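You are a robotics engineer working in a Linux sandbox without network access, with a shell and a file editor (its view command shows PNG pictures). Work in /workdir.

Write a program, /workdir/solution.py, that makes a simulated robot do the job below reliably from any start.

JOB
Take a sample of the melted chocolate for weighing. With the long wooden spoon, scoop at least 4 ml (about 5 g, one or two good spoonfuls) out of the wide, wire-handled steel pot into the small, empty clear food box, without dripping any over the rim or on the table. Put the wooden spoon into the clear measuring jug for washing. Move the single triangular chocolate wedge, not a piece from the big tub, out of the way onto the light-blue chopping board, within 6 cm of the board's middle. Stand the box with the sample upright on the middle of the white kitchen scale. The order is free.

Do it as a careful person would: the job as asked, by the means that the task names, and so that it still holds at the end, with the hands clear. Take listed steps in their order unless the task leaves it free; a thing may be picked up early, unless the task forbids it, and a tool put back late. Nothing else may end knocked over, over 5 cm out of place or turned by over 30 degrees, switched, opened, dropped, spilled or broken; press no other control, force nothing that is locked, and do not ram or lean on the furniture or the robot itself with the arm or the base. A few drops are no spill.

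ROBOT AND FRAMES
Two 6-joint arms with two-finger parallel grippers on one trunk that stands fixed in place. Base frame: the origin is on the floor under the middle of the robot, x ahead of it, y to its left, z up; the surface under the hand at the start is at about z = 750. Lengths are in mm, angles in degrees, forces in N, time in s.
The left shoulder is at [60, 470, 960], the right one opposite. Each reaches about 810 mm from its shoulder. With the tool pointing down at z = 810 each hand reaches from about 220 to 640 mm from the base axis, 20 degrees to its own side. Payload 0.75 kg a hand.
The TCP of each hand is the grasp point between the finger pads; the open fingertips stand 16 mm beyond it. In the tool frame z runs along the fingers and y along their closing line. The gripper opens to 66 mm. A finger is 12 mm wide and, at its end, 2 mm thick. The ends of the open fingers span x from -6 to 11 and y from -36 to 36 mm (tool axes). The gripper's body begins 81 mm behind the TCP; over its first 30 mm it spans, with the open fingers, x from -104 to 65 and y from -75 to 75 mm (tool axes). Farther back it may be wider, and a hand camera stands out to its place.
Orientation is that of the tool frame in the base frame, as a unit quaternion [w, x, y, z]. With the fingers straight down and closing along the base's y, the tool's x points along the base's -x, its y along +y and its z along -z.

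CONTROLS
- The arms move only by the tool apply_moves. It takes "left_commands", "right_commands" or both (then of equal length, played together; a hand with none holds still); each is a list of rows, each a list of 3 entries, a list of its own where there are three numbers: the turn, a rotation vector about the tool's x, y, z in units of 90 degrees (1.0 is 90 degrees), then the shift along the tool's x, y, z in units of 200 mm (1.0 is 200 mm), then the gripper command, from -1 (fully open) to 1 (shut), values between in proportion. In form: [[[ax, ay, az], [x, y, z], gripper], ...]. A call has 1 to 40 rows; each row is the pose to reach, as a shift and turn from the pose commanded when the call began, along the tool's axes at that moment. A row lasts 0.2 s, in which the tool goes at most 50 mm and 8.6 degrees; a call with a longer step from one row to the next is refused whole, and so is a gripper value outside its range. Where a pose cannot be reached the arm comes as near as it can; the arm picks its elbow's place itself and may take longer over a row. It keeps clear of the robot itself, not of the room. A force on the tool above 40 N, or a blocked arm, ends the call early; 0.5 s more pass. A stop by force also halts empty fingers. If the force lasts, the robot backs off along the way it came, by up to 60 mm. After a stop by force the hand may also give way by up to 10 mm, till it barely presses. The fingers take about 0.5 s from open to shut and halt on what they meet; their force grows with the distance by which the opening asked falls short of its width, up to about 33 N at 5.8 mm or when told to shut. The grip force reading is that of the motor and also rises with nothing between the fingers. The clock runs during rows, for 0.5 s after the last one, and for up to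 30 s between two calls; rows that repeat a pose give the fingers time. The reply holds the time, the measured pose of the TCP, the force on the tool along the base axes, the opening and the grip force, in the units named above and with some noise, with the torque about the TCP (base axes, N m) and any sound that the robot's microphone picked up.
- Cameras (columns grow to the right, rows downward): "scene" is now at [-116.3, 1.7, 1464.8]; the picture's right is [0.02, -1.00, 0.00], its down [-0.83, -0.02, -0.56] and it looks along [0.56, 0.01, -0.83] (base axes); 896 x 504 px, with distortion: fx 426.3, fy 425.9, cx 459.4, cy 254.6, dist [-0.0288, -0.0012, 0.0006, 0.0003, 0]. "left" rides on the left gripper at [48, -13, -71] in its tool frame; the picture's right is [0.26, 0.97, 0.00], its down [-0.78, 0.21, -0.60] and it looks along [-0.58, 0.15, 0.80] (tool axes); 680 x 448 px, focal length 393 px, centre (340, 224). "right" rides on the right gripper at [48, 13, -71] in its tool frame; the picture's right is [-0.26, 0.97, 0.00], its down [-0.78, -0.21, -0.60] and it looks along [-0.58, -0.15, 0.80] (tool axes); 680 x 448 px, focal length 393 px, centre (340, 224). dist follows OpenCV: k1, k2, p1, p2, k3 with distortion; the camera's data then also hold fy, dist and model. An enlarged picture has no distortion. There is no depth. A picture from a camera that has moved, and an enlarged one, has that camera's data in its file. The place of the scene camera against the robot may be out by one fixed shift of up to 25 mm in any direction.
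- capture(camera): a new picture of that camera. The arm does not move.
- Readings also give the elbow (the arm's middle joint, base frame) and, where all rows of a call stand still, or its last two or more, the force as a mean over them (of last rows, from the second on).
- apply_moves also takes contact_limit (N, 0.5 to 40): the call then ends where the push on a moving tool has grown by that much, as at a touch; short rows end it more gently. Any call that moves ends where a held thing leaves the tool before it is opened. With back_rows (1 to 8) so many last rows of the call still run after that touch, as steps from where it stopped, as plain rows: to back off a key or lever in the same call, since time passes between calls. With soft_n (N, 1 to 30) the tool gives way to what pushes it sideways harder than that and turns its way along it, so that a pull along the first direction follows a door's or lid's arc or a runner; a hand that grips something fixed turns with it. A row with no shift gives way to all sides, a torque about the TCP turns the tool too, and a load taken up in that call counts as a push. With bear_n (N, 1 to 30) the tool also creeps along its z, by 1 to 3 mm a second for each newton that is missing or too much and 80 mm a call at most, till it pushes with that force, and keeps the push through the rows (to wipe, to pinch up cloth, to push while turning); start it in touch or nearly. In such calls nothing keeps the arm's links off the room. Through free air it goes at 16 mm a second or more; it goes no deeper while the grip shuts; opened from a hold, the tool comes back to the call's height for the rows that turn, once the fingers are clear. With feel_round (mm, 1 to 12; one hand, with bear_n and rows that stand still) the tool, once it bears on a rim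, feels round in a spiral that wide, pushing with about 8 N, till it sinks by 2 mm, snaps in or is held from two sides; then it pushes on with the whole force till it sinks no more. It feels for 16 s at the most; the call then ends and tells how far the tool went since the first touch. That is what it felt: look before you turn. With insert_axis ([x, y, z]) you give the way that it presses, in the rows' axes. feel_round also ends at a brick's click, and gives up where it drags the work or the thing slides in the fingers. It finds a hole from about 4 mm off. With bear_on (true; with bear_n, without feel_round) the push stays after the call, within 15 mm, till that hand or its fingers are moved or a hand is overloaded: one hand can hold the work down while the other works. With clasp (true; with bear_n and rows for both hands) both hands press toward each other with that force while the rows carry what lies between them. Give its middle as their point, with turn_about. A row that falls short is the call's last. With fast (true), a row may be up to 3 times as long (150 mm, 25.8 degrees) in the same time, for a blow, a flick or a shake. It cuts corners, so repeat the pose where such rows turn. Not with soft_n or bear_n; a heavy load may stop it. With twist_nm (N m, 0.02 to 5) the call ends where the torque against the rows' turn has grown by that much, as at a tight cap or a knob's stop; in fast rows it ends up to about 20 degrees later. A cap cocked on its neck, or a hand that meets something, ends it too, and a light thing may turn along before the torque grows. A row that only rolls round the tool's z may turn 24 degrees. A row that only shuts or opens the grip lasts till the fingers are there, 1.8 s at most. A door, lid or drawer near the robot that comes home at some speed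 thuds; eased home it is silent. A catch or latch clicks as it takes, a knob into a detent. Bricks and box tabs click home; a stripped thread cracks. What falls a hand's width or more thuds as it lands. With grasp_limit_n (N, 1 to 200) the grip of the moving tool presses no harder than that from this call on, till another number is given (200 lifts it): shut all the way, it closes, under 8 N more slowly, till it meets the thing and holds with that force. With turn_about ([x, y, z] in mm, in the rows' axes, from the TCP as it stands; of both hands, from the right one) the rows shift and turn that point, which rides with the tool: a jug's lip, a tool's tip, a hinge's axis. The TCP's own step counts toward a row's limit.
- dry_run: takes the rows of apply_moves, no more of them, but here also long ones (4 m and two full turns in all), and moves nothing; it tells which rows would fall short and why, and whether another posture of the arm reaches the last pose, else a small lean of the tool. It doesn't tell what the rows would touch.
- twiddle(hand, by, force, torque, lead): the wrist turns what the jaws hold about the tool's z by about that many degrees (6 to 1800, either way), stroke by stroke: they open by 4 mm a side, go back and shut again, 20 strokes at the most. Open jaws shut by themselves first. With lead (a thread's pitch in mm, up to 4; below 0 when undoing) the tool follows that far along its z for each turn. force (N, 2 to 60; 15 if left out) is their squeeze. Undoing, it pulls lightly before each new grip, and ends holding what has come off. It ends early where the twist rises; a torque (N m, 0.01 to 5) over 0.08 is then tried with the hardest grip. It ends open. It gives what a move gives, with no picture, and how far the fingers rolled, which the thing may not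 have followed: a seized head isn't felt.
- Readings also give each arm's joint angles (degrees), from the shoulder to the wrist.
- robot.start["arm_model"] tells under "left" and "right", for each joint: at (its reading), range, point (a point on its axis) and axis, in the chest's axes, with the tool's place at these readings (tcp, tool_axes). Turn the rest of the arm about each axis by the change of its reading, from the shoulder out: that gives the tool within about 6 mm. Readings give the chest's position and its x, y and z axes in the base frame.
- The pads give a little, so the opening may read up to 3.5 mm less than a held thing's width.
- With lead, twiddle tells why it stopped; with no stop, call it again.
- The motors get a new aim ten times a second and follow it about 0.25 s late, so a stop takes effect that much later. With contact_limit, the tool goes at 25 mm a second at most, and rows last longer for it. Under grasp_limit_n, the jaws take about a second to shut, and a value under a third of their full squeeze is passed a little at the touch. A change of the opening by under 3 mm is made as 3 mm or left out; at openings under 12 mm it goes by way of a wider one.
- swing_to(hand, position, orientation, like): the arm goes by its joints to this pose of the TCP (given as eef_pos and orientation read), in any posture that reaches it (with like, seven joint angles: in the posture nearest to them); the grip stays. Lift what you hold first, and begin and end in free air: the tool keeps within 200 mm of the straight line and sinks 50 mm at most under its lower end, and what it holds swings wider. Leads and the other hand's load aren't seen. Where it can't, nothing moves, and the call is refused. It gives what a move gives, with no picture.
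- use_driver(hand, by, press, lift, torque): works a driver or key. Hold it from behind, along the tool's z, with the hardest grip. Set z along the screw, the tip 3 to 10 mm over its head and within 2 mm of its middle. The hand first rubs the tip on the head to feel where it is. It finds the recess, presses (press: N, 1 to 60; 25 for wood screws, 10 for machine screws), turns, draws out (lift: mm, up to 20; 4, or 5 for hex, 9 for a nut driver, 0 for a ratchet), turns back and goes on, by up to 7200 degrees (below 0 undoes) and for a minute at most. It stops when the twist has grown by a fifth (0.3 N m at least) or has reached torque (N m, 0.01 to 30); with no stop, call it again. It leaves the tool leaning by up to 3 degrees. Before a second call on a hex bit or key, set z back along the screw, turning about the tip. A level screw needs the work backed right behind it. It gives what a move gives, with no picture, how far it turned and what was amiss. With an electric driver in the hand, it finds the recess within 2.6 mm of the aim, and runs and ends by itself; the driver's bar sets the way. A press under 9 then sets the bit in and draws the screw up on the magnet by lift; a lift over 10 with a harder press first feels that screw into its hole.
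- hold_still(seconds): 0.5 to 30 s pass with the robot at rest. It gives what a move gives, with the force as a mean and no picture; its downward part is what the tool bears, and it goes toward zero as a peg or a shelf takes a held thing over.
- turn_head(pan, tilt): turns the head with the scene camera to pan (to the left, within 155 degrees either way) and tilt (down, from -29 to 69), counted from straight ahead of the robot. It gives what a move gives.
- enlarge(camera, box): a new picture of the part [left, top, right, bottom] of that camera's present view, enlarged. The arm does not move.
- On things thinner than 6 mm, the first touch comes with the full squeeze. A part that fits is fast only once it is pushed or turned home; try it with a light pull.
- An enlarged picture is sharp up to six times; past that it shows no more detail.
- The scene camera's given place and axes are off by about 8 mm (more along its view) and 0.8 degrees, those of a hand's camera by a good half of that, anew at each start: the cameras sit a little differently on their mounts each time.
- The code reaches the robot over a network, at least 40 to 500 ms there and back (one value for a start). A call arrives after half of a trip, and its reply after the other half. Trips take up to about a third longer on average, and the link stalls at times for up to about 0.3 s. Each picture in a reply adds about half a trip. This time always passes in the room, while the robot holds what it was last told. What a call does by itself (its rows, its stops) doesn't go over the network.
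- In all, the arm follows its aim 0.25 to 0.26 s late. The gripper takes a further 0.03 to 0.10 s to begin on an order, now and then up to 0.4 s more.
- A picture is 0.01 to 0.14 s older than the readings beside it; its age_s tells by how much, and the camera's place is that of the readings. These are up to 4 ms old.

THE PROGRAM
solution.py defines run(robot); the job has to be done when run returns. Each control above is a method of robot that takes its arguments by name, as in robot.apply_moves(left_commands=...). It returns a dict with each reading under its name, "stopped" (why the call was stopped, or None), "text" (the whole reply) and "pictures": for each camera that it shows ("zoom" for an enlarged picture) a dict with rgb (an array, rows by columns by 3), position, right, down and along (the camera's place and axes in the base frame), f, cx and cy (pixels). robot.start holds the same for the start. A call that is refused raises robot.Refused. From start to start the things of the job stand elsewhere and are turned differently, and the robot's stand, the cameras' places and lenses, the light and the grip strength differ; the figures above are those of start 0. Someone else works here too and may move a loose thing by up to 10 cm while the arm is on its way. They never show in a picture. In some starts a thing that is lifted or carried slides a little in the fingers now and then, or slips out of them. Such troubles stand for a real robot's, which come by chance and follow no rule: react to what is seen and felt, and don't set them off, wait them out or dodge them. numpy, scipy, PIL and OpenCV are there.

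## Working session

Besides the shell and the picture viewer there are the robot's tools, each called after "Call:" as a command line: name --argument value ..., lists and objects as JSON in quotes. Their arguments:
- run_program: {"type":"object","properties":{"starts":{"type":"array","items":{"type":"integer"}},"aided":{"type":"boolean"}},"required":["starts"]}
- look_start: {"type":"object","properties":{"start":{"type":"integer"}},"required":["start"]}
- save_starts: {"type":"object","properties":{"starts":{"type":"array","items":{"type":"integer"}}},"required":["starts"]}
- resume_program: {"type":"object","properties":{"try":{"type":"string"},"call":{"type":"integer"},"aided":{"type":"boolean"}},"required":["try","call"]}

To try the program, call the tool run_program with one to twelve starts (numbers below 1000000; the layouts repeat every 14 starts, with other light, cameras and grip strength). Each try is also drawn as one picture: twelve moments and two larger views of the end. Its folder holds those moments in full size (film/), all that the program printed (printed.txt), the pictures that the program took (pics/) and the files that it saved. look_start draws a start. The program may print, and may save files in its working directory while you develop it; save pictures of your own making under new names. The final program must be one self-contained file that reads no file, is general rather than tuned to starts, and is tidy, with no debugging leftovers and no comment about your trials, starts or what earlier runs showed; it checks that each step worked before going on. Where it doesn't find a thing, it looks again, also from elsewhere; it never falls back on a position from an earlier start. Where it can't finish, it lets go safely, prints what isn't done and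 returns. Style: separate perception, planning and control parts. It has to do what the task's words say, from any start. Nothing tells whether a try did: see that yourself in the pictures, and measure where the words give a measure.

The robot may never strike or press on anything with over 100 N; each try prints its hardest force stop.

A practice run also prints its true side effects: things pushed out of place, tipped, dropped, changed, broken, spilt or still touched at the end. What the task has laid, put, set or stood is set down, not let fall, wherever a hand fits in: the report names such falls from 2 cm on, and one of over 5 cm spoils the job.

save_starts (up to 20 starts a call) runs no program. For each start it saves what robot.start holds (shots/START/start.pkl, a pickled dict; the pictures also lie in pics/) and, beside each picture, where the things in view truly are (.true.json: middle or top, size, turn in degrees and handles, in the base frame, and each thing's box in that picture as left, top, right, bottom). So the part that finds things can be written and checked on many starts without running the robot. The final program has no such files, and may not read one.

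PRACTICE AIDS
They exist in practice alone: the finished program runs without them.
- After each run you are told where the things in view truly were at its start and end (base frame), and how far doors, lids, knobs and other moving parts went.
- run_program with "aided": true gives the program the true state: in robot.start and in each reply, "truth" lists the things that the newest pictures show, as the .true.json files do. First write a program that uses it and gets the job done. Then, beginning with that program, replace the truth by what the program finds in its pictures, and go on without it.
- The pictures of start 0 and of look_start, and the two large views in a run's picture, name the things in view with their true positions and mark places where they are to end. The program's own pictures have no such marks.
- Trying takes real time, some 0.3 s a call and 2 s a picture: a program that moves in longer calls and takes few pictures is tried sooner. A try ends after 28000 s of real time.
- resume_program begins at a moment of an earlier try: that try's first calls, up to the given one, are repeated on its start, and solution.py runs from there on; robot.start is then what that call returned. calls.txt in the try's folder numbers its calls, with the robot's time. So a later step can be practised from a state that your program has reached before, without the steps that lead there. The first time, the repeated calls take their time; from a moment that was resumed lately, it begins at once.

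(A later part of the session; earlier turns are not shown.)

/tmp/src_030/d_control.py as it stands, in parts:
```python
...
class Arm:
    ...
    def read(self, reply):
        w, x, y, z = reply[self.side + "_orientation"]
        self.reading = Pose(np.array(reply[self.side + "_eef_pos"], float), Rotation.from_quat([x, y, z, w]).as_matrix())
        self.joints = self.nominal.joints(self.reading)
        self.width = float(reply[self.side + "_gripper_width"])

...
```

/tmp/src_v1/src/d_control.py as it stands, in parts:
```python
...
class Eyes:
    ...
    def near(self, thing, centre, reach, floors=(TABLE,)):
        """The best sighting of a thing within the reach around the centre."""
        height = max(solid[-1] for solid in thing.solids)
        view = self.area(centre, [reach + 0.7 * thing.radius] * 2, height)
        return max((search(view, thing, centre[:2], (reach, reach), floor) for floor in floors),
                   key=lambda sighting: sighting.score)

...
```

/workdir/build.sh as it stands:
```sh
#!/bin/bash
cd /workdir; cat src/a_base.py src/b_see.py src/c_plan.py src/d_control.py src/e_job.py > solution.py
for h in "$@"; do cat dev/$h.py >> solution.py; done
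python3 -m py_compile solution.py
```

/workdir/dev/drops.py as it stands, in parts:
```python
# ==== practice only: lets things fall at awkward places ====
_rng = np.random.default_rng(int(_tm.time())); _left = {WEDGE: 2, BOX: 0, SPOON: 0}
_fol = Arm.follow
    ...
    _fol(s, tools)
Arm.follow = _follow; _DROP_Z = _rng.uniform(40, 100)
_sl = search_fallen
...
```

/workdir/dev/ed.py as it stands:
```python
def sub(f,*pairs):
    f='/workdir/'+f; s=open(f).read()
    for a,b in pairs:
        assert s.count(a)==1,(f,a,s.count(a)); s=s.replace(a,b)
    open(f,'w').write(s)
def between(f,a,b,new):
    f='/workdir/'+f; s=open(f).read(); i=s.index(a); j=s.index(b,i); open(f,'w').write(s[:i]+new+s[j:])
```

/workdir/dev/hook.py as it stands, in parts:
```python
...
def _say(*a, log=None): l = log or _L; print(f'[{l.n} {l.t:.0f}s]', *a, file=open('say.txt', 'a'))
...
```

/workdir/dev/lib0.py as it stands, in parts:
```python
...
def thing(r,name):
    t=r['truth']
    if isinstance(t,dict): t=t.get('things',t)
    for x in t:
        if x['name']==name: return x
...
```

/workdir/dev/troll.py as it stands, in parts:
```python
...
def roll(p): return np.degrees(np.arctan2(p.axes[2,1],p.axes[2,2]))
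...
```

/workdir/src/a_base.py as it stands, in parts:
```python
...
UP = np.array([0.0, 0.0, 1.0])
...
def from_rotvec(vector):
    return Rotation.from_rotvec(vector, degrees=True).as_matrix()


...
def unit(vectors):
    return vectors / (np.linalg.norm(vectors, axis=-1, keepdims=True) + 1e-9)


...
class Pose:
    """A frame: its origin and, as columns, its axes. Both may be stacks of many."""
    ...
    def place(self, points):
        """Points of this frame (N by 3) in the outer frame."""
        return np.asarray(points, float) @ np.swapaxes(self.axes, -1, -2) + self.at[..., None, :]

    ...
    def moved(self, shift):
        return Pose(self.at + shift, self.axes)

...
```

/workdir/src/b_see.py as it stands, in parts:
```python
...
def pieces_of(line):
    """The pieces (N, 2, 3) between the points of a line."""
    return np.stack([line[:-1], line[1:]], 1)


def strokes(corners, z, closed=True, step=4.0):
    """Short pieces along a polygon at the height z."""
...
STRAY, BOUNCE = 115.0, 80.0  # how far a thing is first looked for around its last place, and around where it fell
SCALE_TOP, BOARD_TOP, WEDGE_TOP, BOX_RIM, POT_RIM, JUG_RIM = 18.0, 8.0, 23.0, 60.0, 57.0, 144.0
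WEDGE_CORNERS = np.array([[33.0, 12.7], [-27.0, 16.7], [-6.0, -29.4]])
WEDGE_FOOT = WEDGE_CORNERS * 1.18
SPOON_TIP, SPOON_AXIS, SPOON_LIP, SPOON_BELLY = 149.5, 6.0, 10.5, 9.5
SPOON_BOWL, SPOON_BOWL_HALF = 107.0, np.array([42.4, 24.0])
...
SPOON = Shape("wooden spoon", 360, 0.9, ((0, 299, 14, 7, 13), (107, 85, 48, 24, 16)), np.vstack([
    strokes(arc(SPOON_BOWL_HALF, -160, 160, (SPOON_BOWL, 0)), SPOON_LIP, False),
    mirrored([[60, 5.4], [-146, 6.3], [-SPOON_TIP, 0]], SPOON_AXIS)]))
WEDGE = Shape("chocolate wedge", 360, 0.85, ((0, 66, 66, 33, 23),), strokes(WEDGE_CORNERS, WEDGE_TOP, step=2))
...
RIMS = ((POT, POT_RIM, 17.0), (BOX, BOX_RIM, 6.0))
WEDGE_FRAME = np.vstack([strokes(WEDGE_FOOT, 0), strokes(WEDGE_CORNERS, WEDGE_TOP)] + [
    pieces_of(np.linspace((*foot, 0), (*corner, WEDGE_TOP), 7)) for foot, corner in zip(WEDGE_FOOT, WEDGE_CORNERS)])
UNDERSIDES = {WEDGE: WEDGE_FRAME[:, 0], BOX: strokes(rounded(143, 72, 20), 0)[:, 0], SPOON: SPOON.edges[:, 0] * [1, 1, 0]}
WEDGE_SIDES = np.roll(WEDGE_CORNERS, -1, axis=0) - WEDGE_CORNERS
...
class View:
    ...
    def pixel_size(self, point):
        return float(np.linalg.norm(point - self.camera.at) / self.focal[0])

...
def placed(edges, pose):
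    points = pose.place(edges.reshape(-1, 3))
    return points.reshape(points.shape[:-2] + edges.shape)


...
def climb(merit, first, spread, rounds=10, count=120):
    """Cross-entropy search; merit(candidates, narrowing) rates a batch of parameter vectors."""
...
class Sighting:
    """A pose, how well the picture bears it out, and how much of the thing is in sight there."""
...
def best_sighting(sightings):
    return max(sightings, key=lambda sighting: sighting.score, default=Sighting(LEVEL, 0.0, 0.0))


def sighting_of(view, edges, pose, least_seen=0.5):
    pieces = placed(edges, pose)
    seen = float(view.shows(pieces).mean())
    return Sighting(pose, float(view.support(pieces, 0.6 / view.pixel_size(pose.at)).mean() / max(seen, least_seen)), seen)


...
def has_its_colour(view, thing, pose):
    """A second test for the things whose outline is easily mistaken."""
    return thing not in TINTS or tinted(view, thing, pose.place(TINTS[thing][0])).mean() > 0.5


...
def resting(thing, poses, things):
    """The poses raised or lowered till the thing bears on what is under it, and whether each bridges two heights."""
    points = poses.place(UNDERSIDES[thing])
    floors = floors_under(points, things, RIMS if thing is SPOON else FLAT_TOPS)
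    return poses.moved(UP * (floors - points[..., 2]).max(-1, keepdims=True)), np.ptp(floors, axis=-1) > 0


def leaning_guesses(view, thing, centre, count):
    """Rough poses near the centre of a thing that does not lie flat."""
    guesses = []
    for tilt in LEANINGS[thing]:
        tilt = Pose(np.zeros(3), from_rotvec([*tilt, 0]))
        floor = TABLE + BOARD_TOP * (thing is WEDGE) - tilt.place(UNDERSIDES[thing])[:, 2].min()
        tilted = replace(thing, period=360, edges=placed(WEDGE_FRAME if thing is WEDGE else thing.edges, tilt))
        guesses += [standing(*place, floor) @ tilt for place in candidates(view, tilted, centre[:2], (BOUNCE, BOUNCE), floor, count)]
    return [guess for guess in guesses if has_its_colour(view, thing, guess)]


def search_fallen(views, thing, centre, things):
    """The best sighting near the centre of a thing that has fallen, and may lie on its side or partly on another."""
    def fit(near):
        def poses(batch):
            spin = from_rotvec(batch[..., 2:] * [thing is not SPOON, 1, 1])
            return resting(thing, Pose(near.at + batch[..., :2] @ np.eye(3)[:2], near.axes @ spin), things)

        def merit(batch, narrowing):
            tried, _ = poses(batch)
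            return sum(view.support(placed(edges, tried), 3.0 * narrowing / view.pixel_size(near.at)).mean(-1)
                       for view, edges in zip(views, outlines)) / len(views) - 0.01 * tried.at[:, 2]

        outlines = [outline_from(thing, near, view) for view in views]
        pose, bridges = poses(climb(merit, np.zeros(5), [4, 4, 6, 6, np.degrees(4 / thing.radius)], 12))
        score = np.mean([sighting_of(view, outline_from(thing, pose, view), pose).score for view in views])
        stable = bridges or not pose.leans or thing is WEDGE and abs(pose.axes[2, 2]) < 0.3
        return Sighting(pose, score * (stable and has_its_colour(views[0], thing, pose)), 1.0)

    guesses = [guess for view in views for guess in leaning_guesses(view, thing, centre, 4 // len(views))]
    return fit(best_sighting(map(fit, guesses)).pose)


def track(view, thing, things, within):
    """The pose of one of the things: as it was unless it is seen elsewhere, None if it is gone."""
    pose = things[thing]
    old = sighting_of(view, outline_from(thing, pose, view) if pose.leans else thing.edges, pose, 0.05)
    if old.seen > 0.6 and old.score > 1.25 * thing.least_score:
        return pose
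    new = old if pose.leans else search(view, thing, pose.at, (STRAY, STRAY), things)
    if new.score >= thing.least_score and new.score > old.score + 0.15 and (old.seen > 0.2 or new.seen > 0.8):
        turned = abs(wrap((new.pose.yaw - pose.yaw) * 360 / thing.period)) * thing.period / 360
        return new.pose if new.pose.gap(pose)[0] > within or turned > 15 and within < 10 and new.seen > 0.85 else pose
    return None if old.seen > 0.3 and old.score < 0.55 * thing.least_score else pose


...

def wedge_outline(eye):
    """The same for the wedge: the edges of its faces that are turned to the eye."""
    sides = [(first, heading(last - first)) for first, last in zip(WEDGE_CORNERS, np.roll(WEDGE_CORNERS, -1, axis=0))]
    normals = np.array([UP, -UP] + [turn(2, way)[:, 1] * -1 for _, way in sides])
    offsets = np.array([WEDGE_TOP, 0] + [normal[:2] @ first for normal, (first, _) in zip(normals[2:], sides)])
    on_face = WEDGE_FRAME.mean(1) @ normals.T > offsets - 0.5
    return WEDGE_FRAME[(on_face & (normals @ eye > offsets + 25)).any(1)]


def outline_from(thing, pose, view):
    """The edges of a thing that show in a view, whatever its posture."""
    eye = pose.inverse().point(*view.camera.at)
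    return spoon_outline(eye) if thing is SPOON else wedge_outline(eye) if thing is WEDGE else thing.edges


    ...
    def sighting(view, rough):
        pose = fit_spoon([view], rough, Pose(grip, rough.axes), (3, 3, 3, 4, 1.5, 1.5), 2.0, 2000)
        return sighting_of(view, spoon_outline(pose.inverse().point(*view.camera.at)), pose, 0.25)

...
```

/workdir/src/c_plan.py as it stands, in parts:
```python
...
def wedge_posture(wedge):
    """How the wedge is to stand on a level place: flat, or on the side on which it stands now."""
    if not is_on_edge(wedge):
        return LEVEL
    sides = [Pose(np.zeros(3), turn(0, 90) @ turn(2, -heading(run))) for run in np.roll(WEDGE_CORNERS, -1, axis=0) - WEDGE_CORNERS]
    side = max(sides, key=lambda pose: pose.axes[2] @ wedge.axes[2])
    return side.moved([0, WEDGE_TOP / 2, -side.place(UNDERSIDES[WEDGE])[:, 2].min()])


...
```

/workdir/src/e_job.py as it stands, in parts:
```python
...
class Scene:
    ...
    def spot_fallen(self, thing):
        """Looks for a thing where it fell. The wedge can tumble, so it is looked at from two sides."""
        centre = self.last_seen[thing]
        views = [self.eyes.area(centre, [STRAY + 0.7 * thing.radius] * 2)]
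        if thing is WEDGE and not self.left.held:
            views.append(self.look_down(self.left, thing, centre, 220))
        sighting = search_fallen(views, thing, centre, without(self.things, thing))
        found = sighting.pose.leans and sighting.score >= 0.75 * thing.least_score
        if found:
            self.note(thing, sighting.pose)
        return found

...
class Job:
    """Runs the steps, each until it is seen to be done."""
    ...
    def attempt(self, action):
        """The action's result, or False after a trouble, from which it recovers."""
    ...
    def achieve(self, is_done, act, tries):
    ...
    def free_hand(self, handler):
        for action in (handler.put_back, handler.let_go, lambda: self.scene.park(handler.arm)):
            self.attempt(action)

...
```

View /tmp/m.png

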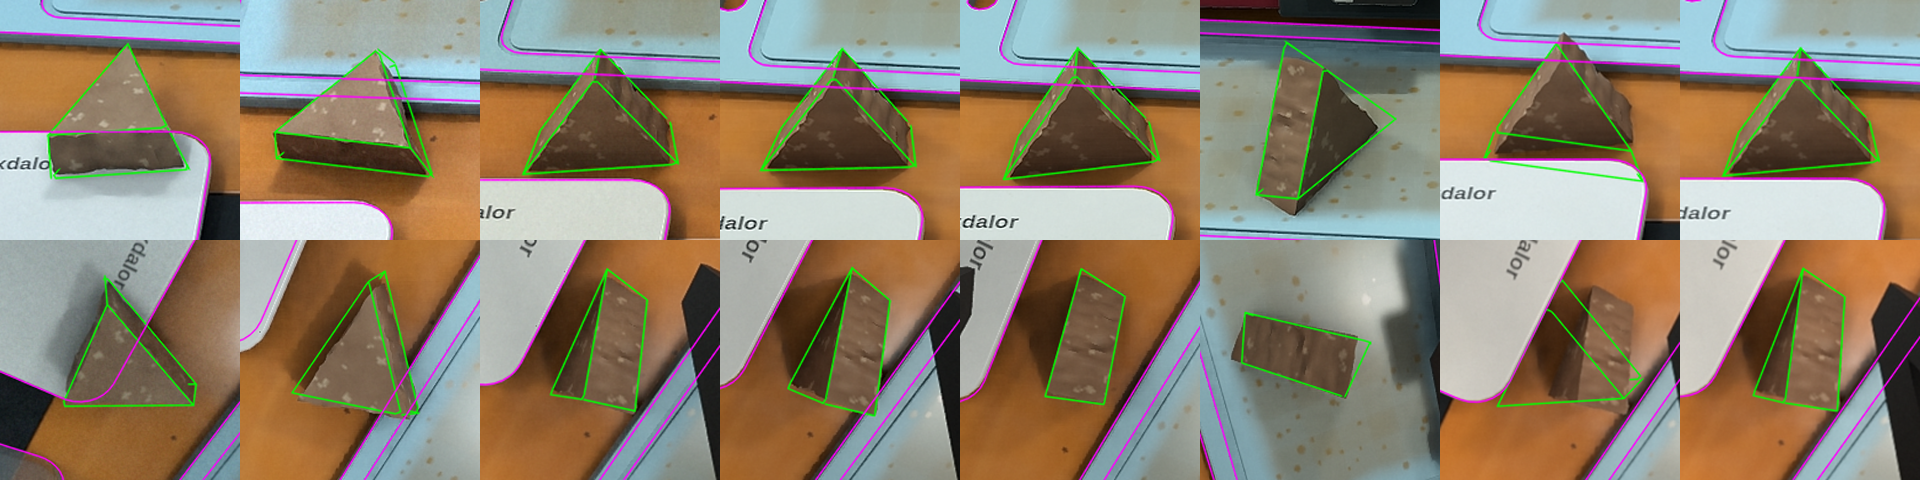

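```bash
cd /workdir; export OMP_NUM_THREADS=1; cat > /tmp/e.py <<'EOF'
exec(open('/workdir/dev/ed.py').read())
sub('src/b_see.py',
("WEDGE_FOOT = WEDGE_CORNERS * 1.18\n",""),
("""WEDGE_FRAME = np.vstack([strokes(WEDGE_FOOT, 0), strokes(WEDGE_CORNERS, WEDGE_TOP)] + [
    pieces_of(np.linspace((*foot, 0), (*corner, WEDGE_TOP), 7)) for foot, corner in zip(WEDGE_FOOT, WEDGE_CORNERS)])
""","""WEDGE_PRISM = np.vstack([strokes(WEDGE_CORNERS, 0), strokes(WEDGE_CORNERS, WEDGE_TOP)]
                        + [pieces_of(np.linspace((*corner, 0), (*corner, WEDGE_TOP), 7)) for corner in WEDGE_CORNERS])
WEDGE_FRAME = WEDGE_PRISM * (1 + (1 - WEDGE_PRISM[..., 2:] / WEDGE_TOP) * [0.1, 0.1, 0])  # it is wider at its foot
"""),
("def leaning_guesses(view, thing, centre, count):","def leaning_guesses(view, thing, centre):"),
("(BOUNCE, BOUNCE), floor, count)]","(BOUNCE, BOUNCE), floor, 4)]"))
between('src/b_see.py','def search_fallen','def track','''def search_fallen(views, thing, centre, things):
    """The best sighting near the centre of a thing that has fallen, and may lie on its side or partly on another.

    The camera of any view but the first may be a little out of its place.
    """
    def fit(near):
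        def poses(batch):
            spin = from_rotvec(batch[..., 2:5] * [thing is not SPOON, 1, 1])
            pose, bridges = resting(thing, Pose(near.at + batch[..., :2] @ np.eye(3)[:2], near.axes @ spin), things)
            return [pose, pose.moved(batch[..., 5:] @ np.eye(3)[:2])], bridges

        def merit(batch, narrowing):
            tried, _ = poses(batch)
            support = [view.support(placed(edges, pose), 3.0 * narrowing / view.pixel_size(near.at)).mean(-1)
                       for view, edges, pose in zip(views, outlines, tried)]
            return np.mean(support, 0) - 0.01 * tried[0].at[:, 2] - 0.002 * np.square(batch[:, 5:]).sum(1)

        outlines = [outline_from(thing, near, view) for view in views]
        seen, bridges = poses(climb(merit, np.zeros(7), [4, 4, 6, 6, np.degrees(4 / thing.radius), 2, 2], 12))
        score = np.mean([sighting_of(view, outline_from(thing, pose, view), pose).score for view, pose in zip(views, seen)])
        stable = bridges or not seen[0].leans or thing is WEDGE and abs(seen[0].axes[2, 2]) < 0.3
        return Sighting(seen[0], score * (stable and has_its_colour(views[0], thing, seen[0])), 1.0)

    best = best_sighting(fit(guess) for view in views for guess in leaning_guesses(view, thing, centre))
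    return best_sighting([best, fit(best.pose)])


''')
between('src/b_see.py','def wedge_outline','def outline_from','''def wedge_outline(eye):
    """The same for the wedge: the edges of its faces that are turned to the eye."""
    normals = np.vstack([UP, -UP, np.cross(unit(WEDGE_SIDES) @ np.eye(3)[:2], UP)])
    heights = WEDGE_PRISM.mean(1) @ normals.T
    return WEDGE_FRAME[((heights > heights.max(0) - 0.5) & (normals @ eye > heights.max(0) + 25)).any(1)]


''')
sub('src/c_plan.py',("for run in np.roll(WEDGE_CORNERS, -1, axis=0) - WEDGE_CORNERS]","for run in WEDGE_SIDES]"))
EOF
python3 /tmp/e.py; ./build.sh; python3 dev/tfall.py runs/032_start*/fallen_*.pkl
```

```text
032_start30/fallen_035.pkl 0.93 [531. 236. 765.] 86 tilt 14 | true [523.0, 241.0, 767.0] -5.0 14 3.7s
032_start30/fallen_051.pkl 0.83 [531. 235. 765.] 86 tilt 14 | true [523.0, 241.0, 767.0] -5.0 14 3.5s
032_start30/fallen_076.pkl 0.91 [524. 235. 766.] 87 tilt 11 | true [518.0, 241.0, 766.0] -2.0 11 3.5s
032_start32/fallen_035.pkl 0.97 [488. 259. 766.] 95 tilt 94 | true [508.0, 255.0, 760.0] -92.0 94 3.5s
032_start32/fallen_062.pkl 1.02 [486. 263. 766.] 103 tilt 94 | true [507.0, 260.0, 760.0] -85.0 94 3.5s
032_start32/fallen_078.pkl 1.01 [486. 263. 766.] 103 tilt 94 | true [507.0, 260.0, 760.0] -85.0 94 3.5s
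032_start32/fallen_105.pkl 1.08 [573. 216. 775.] 154 tilt 94 | true [597.0, 215.0, 768.0] -33.0 94 3.2s
032_start33/fallen_035.pkl 0.92 [501. 260. 767.] 100 tilt 94 | true [503.0, 255.0, 760.0] -87.0 94 3.5s
032_start33/fallen_051.pkl 0.94 [501. 260. 767.] 100 tilt 94 | true [503.0, 255.0, 760.0] -87.0 94 3.4s
032_start33/fallen_067.pkl 0.94 [501. 260. 767.] 100 tilt 94 | true [503.0, 255.0, 760.0] -87.0 94 3.5s
032_start33/fallen_083.pkl 0.95 [501. 260. 767.] 100 tilt 94 | true [503.0, 255.0, 760.0] -87.0 94 3.5s
032_start35/fallen_035.pkl 0.87 [508. 254. 767.] 95 tilt 92 | true [502.0, 249.0, 760.0] -90.0 94 3.4s
032_start35/fallen_051.pkl 0.88 [508. 254. 767.] 95 tilt 92 | true [502.0, 249.0, 760.0] -90.0 94 3.2s
032_start35/fallen_067.pkl 0.89 [508. 254. 767.] 95 tilt 92 | true [502.0, 249.0, 760.0] -90.0 94 3.4s
032_start35/fallen_083.pkl 0.88 [508. 254. 767.] 95 tilt 92 | true [502.0, 249.0, 760.0] -90.0 94 3.3s
032_start38/fallen_035.pkl 0.99 [499. 223. 764.] 71 tilt 11 | true [516.0, 234.0, 766.0] -18.0 11 3.3s
032_start38/fallen_061.pkl 0.92 [490. 221. 761.] 63 tilt 0 | true [506.0, 231.0, 761.0] -27.0 0 3.4s
032_start43/fallen_034.pkl 0.96 [515. 248. 779.] -21 tilt 1 | true [516.0, 245.0, 779.0] -111.0 0 3.7s
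032_start43/fallen_060.pkl 0.98 [493. 251. 779.] -45 tilt 1 | true [490.0, 250.0, 779.0] -136.0 0 3.7s
032_start43/fallen_087.pkl 0.98 [509. 245. 779.] -46 tilt 0 | true [507.0, 243.0, 779.0] -137.0 0 4.1s
032_start43/fallen_100.pkl 0.99 [509. 245. 779.] -46 tilt 0 | true [507.0, 243.0, 779.0] -137.0 0 3.9s
```

```bash
cd /workdir; export OMP_NUM_THREADS=1; cat > /tmp/e.py <<'EOF'
exec(open('/workdir/dev/ed.py').read())
sub('src/e_job.py',
("found = sighting.pose.leans and sighting.score >= 0.75 * thing.least_score","found = (sighting.pose.leans or len(views) > 1) and sighting.score >= 0.8 * thing.least_score"))
EOF
python3 /tmp/e.py
cat > dev/onlyleft.py <<'EOF'

def _run(robot):
    job = Job(robot); job.attempt(job.scene.survey); p = job.porter
    _say('WEDGE DONE', job.achieve(p.wedge_is_placed, p.move_wedge, 4)); job.free_hand(p)
    _say('BOX DONE', job.achieve(p.box_is_placed, p.weigh_box, 4)); job.free_hand(p)
EOF
sed -i 's/_left = {WEDGE: 2, BOX: 0, SPOON: 0}/_left = {WEDGE: 2, BOX: 2, SPOON: 0}/' dev/drops.py; ./build.sh hook drops onlyleft
```

```text
(no output)
```

Call:
run_program --starts '[43,35,33,36,39,41]' --aided true

```text
start 43: the program ran to its end; ended at 311 s after 164 calls; force stops 0; side effects: none; picture: runs/033_start43/film.png
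truly, at the start (base frame, mm): wooden spoon middle [420.0, -180.0, 758.0], turned 0.0 degrees; melting pot middle [529.0, -50.0, 784.0], turned 90.0 degrees; food box middle [461.0, 125.0, 780.0], turned -174.0 degrees; measuring jug middle [475.0, -280.0, 822.0], turned 0.0 degrees; chocolate wedge middle [431.0, 293.0, 779.0], turned -90.0 degrees; chopping board top [657.0, 213.0, 758.0], turned -93.0 degrees; kitchen scale pan top [428.0, 300.0, 768.0], turned -90.0 degrees; kitchen scale tare button middle [324.0, 245.0, 769.0], slid to -0.0 (shut 0.0, open 2.0); kitchen scale middle [410.0, 300.0, 759.0], turned -90.0 degrees
truly, at the end (base frame, mm): wooden spoon middle [420.0, -180.0, 758.0], turned 0.0 degrees; melting pot middle [529.0, -50.0, 784.0], turned 90.0 degrees; food box middle [431.0, 300.0, 798.0], turned 180.0 degrees; measuring jug middle [475.0, -280.0, 822.0], turned 0.0 degrees; chocolate wedge middle [650.0, 217.0, 781.0], turned 0.0 degrees; chopping board top [657.0, 213.0, 758.0], turned -93.0 degrees; kitchen scale pan top [428.0, 300.0, 768.0], turned -90.0 degrees; kitchen scale middle [410.0, 300.0, 759.0], turned -90.0 degrees; kitchen scale tare button middle [324.0, 245.0, 769.0], slid to -0.0 (shut 0.0, open 2.0)
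truly, parts that move: kitchen scale tare button slides from 0 (shut) to 2 (open) mm: -0 at the start, -0 to -0 on the way, -0 at the end; gas knob turns from 0 (shut) to 170 (open) degrees: 0 at the start, 0 to 0 on the way, 0 at the end; cartridge lever slides from 0 (shut) to 34 (open) mm: 34 at the start, 34 to 34 on the way, 34 at the end; cartridge cover turns from 0 (shut) to 100 (open) degrees: -0 at the start, -0 to -0 on the way, -0 at the end
Trouble: dropped
Trouble: dropped
Trouble: dropped
Trouble: dropped

start 35: the program ran to its end; ended at 337 s after 151 calls; force stops 0; side effects: none; picture: runs/033_start35/film.png
truly, at the start (base frame, mm): wooden spoon middle [292.0, -181.0, 758.0], turned -88.0 degrees; melting pot middle [479.0, -50.0, 784.0], turned 90.0 degrees; food box middle [384.0, 112.0, 780.0], turned 165.0 degrees; measuring jug middle [425.0, -280.0, 822.0], turned 0.0 degrees; chocolate wedge middle [381.0, 293.0, 779.0], turned -90.0 degrees; chopping board top [607.0, 213.0, 758.0], turned -93.0 degrees; kitchen scale pan top [378.0, 300.0, 768.0], turned -90.0 degrees; kitchen scale tare button middle [274.0, 245.0, 769.0], slid to -0.0 (shut 0.0, open 2.0); kitchen scale middle [360.0, 300.0, 759.0], turned -90.0 degrees; chopping board middle [608.0, 225.0, 754.0], turned -93.0 degrees
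truly, at the end (base frame, mm): wooden spoon middle [292.0, -181.0, 758.0], turned -88.0 degrees; melting pot middle [479.0, -50.0, 784.0], turned 90.0 degrees; food box middle [379.0, 305.0, 798.0], turned 179.0 degrees; measuring jug middle [425.0, -280.0, 822.0], turned 0.0 degrees; chocolate wedge middle [607.0, 220.0, 769.0], turned 32.0 degrees; chopping board top [607.0, 213.0, 758.0], turned -93.0 degrees; kitchen scale pan top [378.0, 300.0, 768.0], turned -90.0 degrees; kitchen scale middle [360.0, 300.0, 759.0], turned -90.0 degrees; kitchen scale tare button middle [274.0, 245.0, 769.0], slid to -0.0 (shut 0.0, open 2.0); filled mould middle [589.0, 525.0, 753.0], turned 2.0 degrees
truly, parts that move: kitchen scale tare button slides from 0 (shut) to 2 (open) mm: -0 at the start, -0 to -0 on the way, -0 at the end; gas knob turns from 0 (shut) to 170 (open) degrees: 0 at the start, 0 to 0 on the way, 0 at the end; cartridge lever slides from 0 (shut) to 34 (open) mm: 34 at the start, 34 to 34 on the way, 34 at the end; cartridge cover turns from 0 (shut) to 100 (open) degrees: -0 at the start, -0 to -0 on the way, -0 at the end
Trouble: dropped
Trouble: dropped
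Trouble: dropped
Trouble: dropped

start 33: the program ran to its end; ended at 315 s after 167 calls; force stops 0; side effects: none; picture: runs/033_start33/film.png
truly, at the start (base frame, mm): wooden spoon middle [431.0, -148.0, 758.0], turned 0.0 degrees; melting pot middle [435.0, -27.0, 784.0], turned -96.0 degrees; food box middle [380.0, 120.0, 780.0], turned 0.0 degrees; measuring jug middle [416.0, -288.0, 822.0], turned -177.0 degrees; chocolate wedge middle [381.0, 293.0, 779.0], turned -90.0 degrees; chopping board top [607.0, 213.0, 758.0], turned -93.0 degrees; kitchen scale pan top [378.0, 300.0, 768.0], turned -90.0 degrees; kitchen scale tare button middle [274.0, 245.0, 769.0], slid to -0.0 (shut 0.0, open 2.0); kitchen scale middle [360.0, 300.0, 759.0], turned -90.0 degrees
truly, at the end (base frame, mm): wooden spoon middle [431.0, -148.0, 758.0], turned 0.0 degrees; melting pot middle [435.0, -27.0, 784.0], turned -96.0 degrees; food box middle [381.0, 303.0, 798.0], turned 0.0 degrees; measuring jug middle [416.0, -288.0, 822.0], turned -177.0 degrees; chocolate wedge middle [596.0, 222.0, 769.0], turned 30.0 degrees; chopping board top [607.0, 213.0, 758.0], turned -93.0 degrees; kitchen scale pan top [378.0, 300.0, 768.0], turned -90.0 degrees; kitchen scale middle [360.0, 300.0, 759.0], turned -90.0 degrees; kitchen scale tare button middle [274.0, 245.0, 769.0], slid to -0.0 (shut 0.0, open 2.0); filled mould middle [589.0, 525.0, 753.0], turned 2.0 degrees
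truly, parts that move: kitchen scale tare button slides from 0 (shut) to 2 (open) mm: -0 at the start, -0 to -0 on the way, -0 at the end; gas knob turns from 0 (shut) to 170 (open) degrees: 0 at the start, 0 to 0 on the way, 0 at the end; cartridge lever slides from 0 (shut) to 34 (open) mm: 34 at the start, 34 to 34 on the way, 34 at the end; cartridge cover turns from 0 (shut) to 100 (open) degrees: -0 at the start, -0 to -0 on the way, -0 at the end
Trouble: dropped
Trouble: dropped
Trouble: dropped
Trouble: the food box is not under the hand
Trouble: dropped

start 36: the program ran to its end; ended at 353 s after 163 calls; force stops 0; side effects: none; picture: runs/033_start36/film.png
truly, at the start (base frame, mm): wooden spoon middle [420.0, -180.0, 758.0], turned 0.0 degrees; melting pot middle [529.0, -50.0, 784.0], turned 90.0 degrees; food box middle [397.0, 98.0, 780.0], turned 3.0 degrees; measuring jug middle [415.0, -290.0, 822.0], turned 172.0 degrees; chocolate wedge middle [431.0, 293.0, 779.0], turned -90.0 degrees; chopping board top [657.0, 213.0, 758.0], turned -93.0 degrees; kitchen scale pan top [428.0, 300.0, 768.0], turned -90.0 degrees; kitchen scale tare button middle [324.0, 245.0, 769.0], slid to -0.0 (shut 0.0, open 2.0); kitchen scale middle [410.0, 300.0, 759.0], turned -90.0 degrees
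truly, at the end (base frame, mm): wooden spoon middle [420.0, -180.0, 758.0], turned 0.0 degrees; melting pot middle [529.0, -50.0, 784.0], turned 90.0 degrees; food box middle [435.0, 305.0, 798.0], turned 0.0 degrees; measuring jug middle [415.0, -290.0, 822.0], turned 172.0 degrees; chocolate wedge middle [646.0, 212.0, 781.0], turned -178.0 degrees; chopping board top [665.0, 212.0, 758.0], turned -91.0 degrees; kitchen scale pan top [428.0, 300.0, 768.0], turned -90.0 degrees; kitchen scale middle [410.0, 300.0, 759.0], turned -90.0 degrees; kitchen scale tare button middle [324.0, 245.0, 769.0], slid to -0.0 (shut 0.0, open 2.0)
truly, parts that move: kitchen scale tare button slides from 0 (shut) to 2 (open) mm: -0 at the start, -0 to -0 on the way, -0 at the end; gas knob turns from 0 (shut) to 170 (open) degrees: 0 at the start, 0 to 0 on the way, 0 at the end; cartridge lever slides from 0 (shut) to 34 (open) mm: 34 at the start, 34 to 34 on the way, 34 at the end; cartridge cover turns from 0 (shut) to 100 (open) degrees: -0 at the start, -0 to -0 on the way, -0 at the end
Trouble: dropped
Trouble: dropped
Trouble: dropped
Trouble: dropped

start 39: the program ran to its end; ended at 290 s after 152 calls; force stops 0; side effects: none; picture: runs/033_start39/film.png
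truly, at the start (base frame, mm): wooden spoon middle [370.0, -180.0, 758.0], turned 0.0 degrees; melting pot middle [386.0, -25.0, 784.0], turned -85.0 degrees; food box middle [361.0, 132.0, 780.0], turned -14.0 degrees; measuring jug middle [349.0, -295.0, 822.0], turned 9.0 degrees; chocolate wedge middle [381.0, 293.0, 779.0], turned -90.0 degrees; chopping board top [607.0, 213.0, 758.0], turned -93.0 degrees; kitchen scale pan top [378.0, 300.0, 768.0], turned -90.0 degrees; kitchen scale tare button middle [274.0, 245.0, 769.0], slid to -0.0 (shut 0.0, open 2.0); kitchen scale middle [360.0, 300.0, 759.0], turned -90.0 degrees; chopping board middle [608.0, 225.0, 754.0], turned -93.0 degrees
truly, at the end (base frame, mm): wooden spoon middle [370.0, -180.0, 758.0], turned 0.0 degrees; melting pot middle [386.0, -25.0, 784.0], turned -85.0 degrees; food box middle [378.0, 293.0, 798.0], turned 1.0 degrees; measuring jug middle [349.0, -295.0, 822.0], turned 9.0 degrees; chocolate wedge middle [597.0, 224.0, 769.0], turned 30.0 degrees; chopping board top [606.0, 213.0, 758.0], turned -93.0 degrees; kitchen scale pan top [378.0, 300.0, 768.0], turned -90.0 degrees; kitchen scale middle [360.0, 300.0, 759.0], turned -90.0 degrees; kitchen scale tare button middle [274.0, 245.0, 769.0], slid to -0.0 (shut 0.0, open 2.0); filled mould middle [589.0, 525.0, 753.0], turned 2.0 degrees
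truly, parts that move: kitchen scale tare button slides from 0 (shut) to 2 (open) mm: -0 at the start, -0 to -0 on the way, -0 at the end; gas knob turns from 0 (shut) to 170 (open) degrees: 0 at the start, 0 to 0 on the way, 0 at the end; cartridge lever slides from 0 (shut) to 34 (open) mm: 34 at the start, 34 to 34 on the way, 34 at the end; cartridge cover turns from 0 (shut) to 100 (open) degrees: -0 at the start, -0 to -0 on the way, -0 at the end
Trouble: dropped
Trouble: dropped
Trouble: dropped
Trouble: dropped

start 41: the program ran to its end; ended at 320 s after 165 calls; force stops 0; side effects: none; picture: runs/033_start41/film.png
truly, at the start (base frame, mm): wooden spoon middle [403.0, -165.0, 758.0], turned 1.0 degrees; melting pot middle [529.0, -50.0, 784.0], turned 90.0 degrees; food box middle [352.0, 137.0, 780.0], turned -167.0 degrees; measuring jug middle [475.0, -280.0, 822.0], turned 0.0 degrees; chocolate wedge middle [431.0, 293.0, 779.0], turned -90.0 degrees; chopping board top [657.0, 213.0, 758.0], turned -93.0 degrees; kitchen scale pan top [428.0, 300.0, 768.0], turned -90.0 degrees; kitchen scale tare button middle [324.0, 245.0, 769.0], slid to -0.0 (shut 0.0, open 2.0); kitchen scale middle [410.0, 300.0, 759.0], turned -90.0 degrees; chopping board middle [658.0, 225.0, 754.0], turned -93.0 degrees
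truly, at the end (base frame, mm): wooden spoon middle [403.0, -165.0, 758.0], turned 1.0 degrees; melting pot middle [529.0, -50.0, 784.0], turned 90.0 degrees; food box middle [430.0, 296.0, 798.0], turned 179.0 degrees; measuring jug middle [475.0, -280.0, 822.0], turned 0.0 degrees; chocolate wedge middle [654.0, 209.0, 769.0], turned -105.0 degrees; chopping board top [658.0, 213.0, 758.0], turned -94.0 degrees; kitchen scale pan top [427.0, 303.0, 768.0], turned -91.0 degrees; kitchen scale middle [409.0, 303.0, 759.0], turned -91.0 degrees; kitchen scale tare button middle [322.0, 250.0, 769.0], slid to -0.0 (shut 0.0, open 2.0)
truly, parts that move: kitchen scale tare button slides from 0 (shut) to 2 (open) mm: -0 at the start, -0 to -0 on the way, -0 at the end; gas knob turns from 0 (shut) to 170 (open) degrees: 0 at the start, 0 to 0 on the way, 0 at the end; cartridge lever slides from 0 (shut) to 34 (open) mm: 34 at the start, 34 to 34 on the way, 34 at the end; cartridge cover turns from 0 (shut) to 100 (open) degrees: -0 at the start, -0 to -0 on the way, -0 at the end
Trouble: the left arm was stopped: stopped in row 15 (left hand): the held thing left the tool; the commanded pose is now the measured one
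Trouble: dropped
Trouble: the food box has been moved
Trouble: dropped
Trouble: dropped
```

```bash
cd /workdir; export OMP_NUM_THREADS=1; cat > dev/onlyspoon.py <<'EOF'

def _run(robot):
    job = Job(robot); job.attempt(job.scene.survey); s = job.sampler
    _say('SAMPLE', job.achieve(s.has_sample, s.add_spoonful, 3))
    if s.arm.held: _say('JUG', job.achieve(s.spoon_is_in_jug, s.spoon_to_jug, 1))
    job.free_hand(s)
EOF
sed -i 's/_left = {WEDGE: 2, BOX: 2, SPOON: 0}/_left = {WEDGE: 0, BOX: 0, SPOON: 1}/; s/_rng.uniform(40, 100)/_rng.uniform(50, 125)/' dev/drops.py; ./build.sh hook drops onlyspoon
```

```text
(no output)
```

Call:
run_program --starts '[43,38,33,36]' --aided true

```text
start 43: the program ran to its end; ended at 241 s after 109 calls; force stops 0; side effects: none; picture: runs/034_start43/film.png
truly, at the start (base frame, mm): wooden spoon middle [420.0, -180.0, 758.0], turned 0.0 degrees; melting pot middle [529.0, -50.0, 784.0], turned 90.0 degrees; food box middle [461.0, 125.0, 780.0], turned -174.0 degrees; measuring jug middle [475.0, -280.0, 822.0], turned 0.0 degrees; chocolate wedge middle [431.0, 293.0, 779.0], turned -90.0 degrees; chopping board top [657.0, 213.0, 758.0], turned -93.0 degrees; kitchen scale pan top [428.0, 300.0, 768.0], turned -90.0 degrees; kitchen scale tare button middle [324.0, 245.0, 769.0], slid to -0.0 (shut 0.0, open 2.0); kitchen scale middle [410.0, 300.0, 759.0], turned -90.0 degrees
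truly, at the end (base frame, mm): wooden spoon middle [480.0, -312.0, 879.0], turned 120.0 degrees; melting pot middle [529.0, -50.0, 784.0], turned 90.0 degrees; food box middle [461.0, 125.0, 780.0], turned -174.0 degrees; measuring jug middle [475.0, -280.0, 822.0], turned 0.0 degrees; chocolate wedge middle [431.0, 293.0, 779.0], turned -90.0 degrees; chopping board top [657.0, 213.0, 758.0], turned -93.0 degrees; kitchen scale pan top [428.0, 300.0, 768.0], turned -90.0 degrees; kitchen scale tare button middle [324.0, 245.0, 769.0], slid to -0.0 (shut 0.0, open 2.0); kitchen scale middle [410.0, 300.0, 759.0], turned -90.0 degrees; chopping board middle [658.0, 225.0, 754.0], turned -93.0 degrees
truly, parts that move: kitchen scale tare button slides from 0 (shut) to 2 (open) mm: -0 at the start, -0 to -0 on the way, -0 at the end; cartridge lever slides from 0 (shut) to 34 (open) mm: 34 at the start, 34 to 34 on the way, 34 at the end; gas knob turns from 0 (shut) to 170 (open) degrees: 0 at the start, 0 to 0 on the way, 0 at the end; dial turns from 0 (shut) to 355 (open) degrees: 0 at the start, 0 to 0 on the way, 0 at the end
Trouble: dropped

start 38: the program ran to its end; ended at 224 s after 106 calls; force stops 0; side effects: none; picture: runs/034_start38/film.png
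truly, at the start (base frame, mm): wooden spoon middle [370.0, -180.0, 758.0], turned 0.0 degrees; melting pot middle [473.0, -38.0, 785.0], turned -102.0 degrees; food box middle [324.0, 119.0, 780.0], turned 175.0 degrees; measuring jug middle [457.0, -293.0, 822.0], turned -5.0 degrees; chocolate wedge middle [381.0, 293.0, 779.0], turned -90.0 degrees; chopping board top [607.0, 213.0, 758.0], turned -93.0 degrees; kitchen scale pan top [378.0, 300.0, 768.0], turned -90.0 degrees; kitchen scale tare button middle [274.0, 245.0, 769.0], slid to -0.0 (shut 0.0, open 2.0); kitchen scale middle [360.0, 300.0, 759.0], turned -90.0 degrees; chopping board middle [608.0, 225.0, 754.0], turned -93.0 degrees; gas knob middle [669.0, 193.0, 798.0], turned to 0.0 degrees (shut 0.0, open 170.0)
truly, at the end (base frame, mm): wooden spoon middle [427.0, -327.0, 879.0], turned 71.0 degrees; melting pot middle [474.0, -38.0, 785.0], turned -103.0 degrees; food box middle [324.0, 119.0, 780.0], turned 175.0 degrees; measuring jug middle [457.0, -293.0, 822.0], turned -5.0 degrees; chocolate wedge middle [381.0, 293.0, 779.0], turned -90.0 degrees; chopping board top [607.0, 213.0, 758.0], turned -93.0 degrees; kitchen scale tare button middle [274.0, 245.0, 769.0], slid to -0.0 (shut 0.0, open 2.0); kitchen scale middle [360.0, 300.0, 759.0], turned -90.0 degrees; chopping board middle [608.0, 225.0, 754.0], turned -93.0 degrees; gas knob middle [669.0, 193.0, 798.0], turned to 0.0 degrees (shut 0.0, open 170.0); cartridge lever middle [669.0, 137.0, 784.0], slid to 34.0 (shut 0.0, open 34.0)
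truly, parts that move: kitchen scale tare button slides from 0 (shut) to 2 (open) mm: -0 at the start, -0 to -0 on the way, -0 at the end; gas knob turns from 0 (shut) to 170 (open) degrees: 0 at the start, 0 to 0 on the way, 0 at the end; cartridge lever slides from 0 (shut) to 34 (open) mm: 34 at the start, 34 to 34 on the way, 34 at the end
Trouble: dropped

start 33: the program ran to its end; ended at 222 s after 104 calls; force stops 0; side effects: none; picture: runs/034_start33/film.png
truly, at the start (base frame, mm): wooden spoon middle [431.0, -148.0, 758.0], turned 0.0 degrees; melting pot middle [435.0, -27.0, 784.0], turned -96.0 degrees; food box middle [380.0, 120.0, 780.0], turned 0.0 degrees; measuring jug middle [416.0, -288.0, 822.0], turned -177.0 degrees; chocolate wedge middle [381.0, 293.0, 779.0], turned -90.0 degrees; chopping board top [607.0, 213.0, 758.0], turned -93.0 degrees; kitchen scale pan top [378.0, 300.0, 768.0], turned -90.0 degrees; kitchen scale tare button middle [274.0, 245.0, 769.0], slid to -0.0 (shut 0.0, open 2.0); kitchen scale middle [360.0, 300.0, 759.0], turned -90.0 degrees
truly, at the end (base frame, mm): wooden spoon middle [444.0, -323.0, 879.0], turned 111.0 degrees; melting pot middle [435.0, -27.0, 784.0], turned -96.0 degrees; food box middle [380.0, 120.0, 780.0], turned 0.0 degrees; measuring jug middle [416.0, -288.0, 822.0], turned -177.0 degrees; chocolate wedge middle [381.0, 293.0, 779.0], turned -90.0 degrees; chopping board top [607.0, 213.0, 758.0], turned -93.0 degrees; kitchen scale pan top [378.0, 300.0, 768.0], turned -90.0 degrees; kitchen scale tare button middle [274.0, 245.0, 769.0], slid to -0.0 (shut 0.0, open 2.0); kitchen scale middle [360.0, 300.0, 759.0], turned -90.0 degrees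; chopping board middle [608.0, 225.0, 754.0], turned -93.0 degrees; gas knob middle [669.0, 193.0, 798.0], turned to 0.0 degrees (shut 0.0, open 170.0); cartridge lever middle [669.0, 137.0, 784.0], slid to 34.0 (shut 0.0, open 34.0)
truly, parts that move: kitchen scale tare button slides from 0 (shut) to 2 (open) mm: -0 at the start, -0 to -0 on the way, -0 at the end; gas knob turns from 0 (shut) to 170 (open) degrees: 0 at the start, 0 to 0 on the way, 0 at the end; cartridge lever slides from 0 (shut) to 34 (open) mm: 34 at the start, 34 to 34 on the way, 34 at the end; dial turns from 0 (shut) to 355 (open) degrees: 0 at the start, 0 to 0 on the way, 0 at the end
Trouble: dropped

start 36: the program ran to its end; ended at 528 s after 227 calls; force stops 0; side effects: none; picture: runs/034_start36/film.png
truly, at the start (base frame, mm): wooden spoon middle [420.0, -180.0, 758.0], turned 0.0 degrees; melting pot middle [529.0, -50.0, 784.0], turned 90.0 degrees; food box middle [397.0, 98.0, 780.0], turned 3.0 degrees; measuring jug middle [415.0, -290.0, 822.0], turned 172.0 degrees; chocolate wedge middle [431.0, 293.0, 779.0], turned -90.0 degrees; chopping board top [657.0, 213.0, 758.0], turned -93.0 degrees; kitchen scale pan top [428.0, 300.0, 768.0], turned -90.0 degrees; kitchen scale tare button middle [324.0, 245.0, 769.0], slid to -0.0 (shut 0.0, open 2.0); kitchen scale middle [410.0, 300.0, 759.0], turned -90.0 degrees
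truly, at the end (base frame, mm): wooden spoon middle [393.0, -302.0, 879.0], turned 14.0 degrees; melting pot middle [529.0, -50.0, 784.0], turned 90.0 degrees; food box middle [397.0, 98.0, 780.0], turned 3.0 degrees; measuring jug middle [416.0, -290.0, 822.0], turned 172.0 degrees; chocolate wedge middle [431.0, 293.0, 779.0], turned -90.0 degrees; chopping board top [657.0, 213.0, 758.0], turned -93.0 degrees; kitchen scale middle [410.0, 300.0, 759.0], turned -90.0 degrees; chopping board middle [658.0, 225.0, 754.0], turned -93.0 degrees
truly, parts that move: kitchen scale tare button slides from 0 (shut) to 2 (open) mm: -0 at the start, -0 to -0 on the way, -0 at the end; cartridge lever slides from 0 (shut) to 34 (open) mm: 34 at the start, 34 to 34 on the way, 34 at the end
Trouble: dropped
Trouble: the wooden spoon is not under the hand
```

```bash
cd /workdir; for s in 43 38 33 36; do echo == $s; grep  "fallen\|DROP\|took\|SPOONFUL\|PUDDLE\|SAMPLE\|JUG\|find wood\|TROUBLE" runs/034_start$s/say.txt | cut -c1-200; done
```

```text
== 43
[14 26s] find wooden spoon [ 416.7 -184.4  750. ] 0 ([420.0, -180.0, 758.0], 0.0, 0)
[34 60s] took wooden spoon w 10.9 q [ 49.  32. 107. -28.  38.  69.] tool in thing [-44.    0.9  17.7] z [0.28, -0.08, -0.96] ([420.0, -180.0, 758.0], 0.0, 0)
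[47 83s] DROPPED wooden spoon
[47 83s] TROUBLE Trouble('dropped') ['add_spoonful', 'scoop', 'guide', '_follow'] {'spoon': ([420.0, -114.0, 804.0], 43.0, 31), 'wedge': ([431.0, 293.0, 779.0], -90.0, 0), 'd box': ([461.0, 125.0, 780
[52 89s] fallen wooden spoon 0.98 [ 417.3 -117.1  808.2] 40 tilt 16 ([420.0, -114.0, 804.0], 43.0, 31)
[52 89s] find wooden spoon [ 419.  -115.6  800.5] 40 ([420.0, -114.0, 804.0], 43.0, 31)
[65 147s] took wooden spoon w 10.6 q [ 55.  27. 115. -69.  24.  73.] tool in thing [-44.    2.6  11.4] z [0.28, -0.25, -0.93] ([419.0, -112.0, 805.0], 42.0, 28)
[81 176s] SPOONFUL 2114
[92 208s] PUDDLE 2129.0
[92 208s] SAMPLE True
[106 240s] JUG True
== 38
[14 25s] find wooden spoon [ 359. -189.  750.] 0 ([370.0, -180.0, 758.0], 0.0, 0)
[36 61s] took wooden spoon w 10.6 q [ 54.  25. 120. -31.  24.  78.] tool in thing [-44.   -0.9  17.7] z [0.28, 0.08, -0.96] ([371.0, -177.0, 758.0], -1.0, 0)
[45 74s] DROPPED wooden spoon
[45 74s] TROUBLE Trouble('dropped') ['add_spoonful', 'scoop', 'guide', '_follow'] {'spoon': ([425.0, -105.0, 802.0], 34.0, 22), 'wedge': ([381.0, 293.0, 779.0], -90.0, 0), 'd box': ([324.0, 119.0, 780
[50 80s] fallen wooden spoon 0.93 [ 413.1 -113.2  805.8] 32 tilt 14 ([425.0, -105.0, 802.0], 34.0, 22)
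[50 80s] find wooden spoon [ 414.8 -112.2  798. ] 32 ([425.0, -105.0, 802.0], 34.0, 22)
[63 136s] took wooden spoon w 10.8 q [ 59.  30. 111. -64.  33.  78.] tool in thing [-60.    2.6  11.1] z [0.28, -0.25, -0.93] ([424.0, -103.0, 802.0], 33.0, 24)
[79 164s] SPOONFUL 1825
[90 196s] PUDDLE 2376.0
[90 196s] SAMPLE True
[103 224s] JUG True
== 33
[14 26s] find wooden spoon [ 429.8 -147.4  750. ] 0 ([431.0, -148.0, 758.0], 0.0, 0)
[34 59s] took wooden spoon w 10.8 q [ 52.  32. 106. -24.  31.  73.] tool in thing [-60.   -0.   17.5] z [0.28, 0.0, -0.96] ([431.0, -146.0, 758.0], -1.0, 3)
[43 73s] DROPPED wooden spoon
[43 73s] TROUBLE Trouble('dropped') ['add_spoonful', 'scoop', 'guide', '_follow'] {'spoon': ([388.0, -95.0, 801.0], 38.0, 31), 'wedge': ([381.0, 293.0, 779.0], -90.0, 0), 'd box': ([380.0, 120.0, 780.
[48 79s] fallen wooden spoon 1.08 [386.2 -94.8 803. ] 38 tilt 18 ([388.0, -95.0, 801.0], 38.0, 31)
[48 79s] find wooden spoon [388.2 -93.3 795.4] 38 ([388.0, -95.0, 801.0], 38.0, 31)
[61 134s] took wooden spoon w 10.2 q [ 60.  27. 117. -75.  21.  90.] tool in thing [-44.    1.8  11.4] z [0.28, -0.17, -0.95] ([388.0, -94.0, 801.0], 37.0, 29)
[77 161s] SPOONFUL 1904
[88 192s] PUDDLE 1880.5
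[88 192s] SAMPLE True
[101 222s] JUG True
== 36
[14 28s] find wooden spoon [ 426.7 -165.   750. ] 0 ([420.0, -180.0, 758.0], 0.0, 0)
[35 68s] took wooden spoon w 11.1 q [ 52.  33. 105. -29.  47.  71.] tool in thing [-60.    1.8  17.3] z [0.28, -0.17, -0.95] ([421.0, -183.0, 758.0], 1.0, 1)
[44 84s] DROPPED wooden spoon
[44 84s] TROUBLE Trouble('dropped') ['add_spoonful', 'scoop', 'guide', '_follow'] {'spoon': ([420.0, -123.0, 803.0], 44.0, 23), 'wedge': ([431.0, 293.0, 779.0], -90.0, 0), 'd box': ([397.0, 98.0, 780.
[49 90s] fallen wooden spoon 0.86 [ 425.8 -106.2  808.4] 39 tilt 12 ([419.0, -123.0, 803.0], 44.0, 23)
[49 90s] find wooden spoon [ 427.1 -105.1  800.5] 39 ([419.0, -123.0, 803.0], 44.0, 23)
[56 138s] TROUBLE Trouble('the wooden spoon is not under the hand') ['add_spoonful', 'take_spoon', 'take', 'approach', 'look', 'align'] {'spoon': ([419.0, -123.0, 803.0], 44.0, 23), 'wedge': ([431.0, 
[60 146s] fallen wooden spoon 0.86 [ 425.9 -106.2  808.3] 39 tilt 12 ([419.0, -123.0, 803.0], 44.0, 23)
[60 146s] find wooden spoon [ 427.1 -105.2  800.4] 39 ([419.0, -123.0, 803.0], 44.0, 23)
[74 208s] took wooden spoon w 10.5 q [ 52.  26. 112. -53.  28.  58.] tool in thing [-44.    2.6  12.3] z [0.28, -0.25, -0.93] ([420.0, -122.0, 803.0], 42.0, 24)
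[91 242s] SPOONFUL 0
[106 271s] SPOONFUL 0
[121 300s] SPOONFUL 10
[136 330s] SPOONFUL 0
[151 360s] SPOONFUL 10
[166 390s] SPOONFUL 0
[181 424s] SPOONFUL 120
[200 461s] SPOONFUL 358
[211 497s] PUDDLE 143.0
[211 497s] SAMPLE False
[224 526s] JUG True
```

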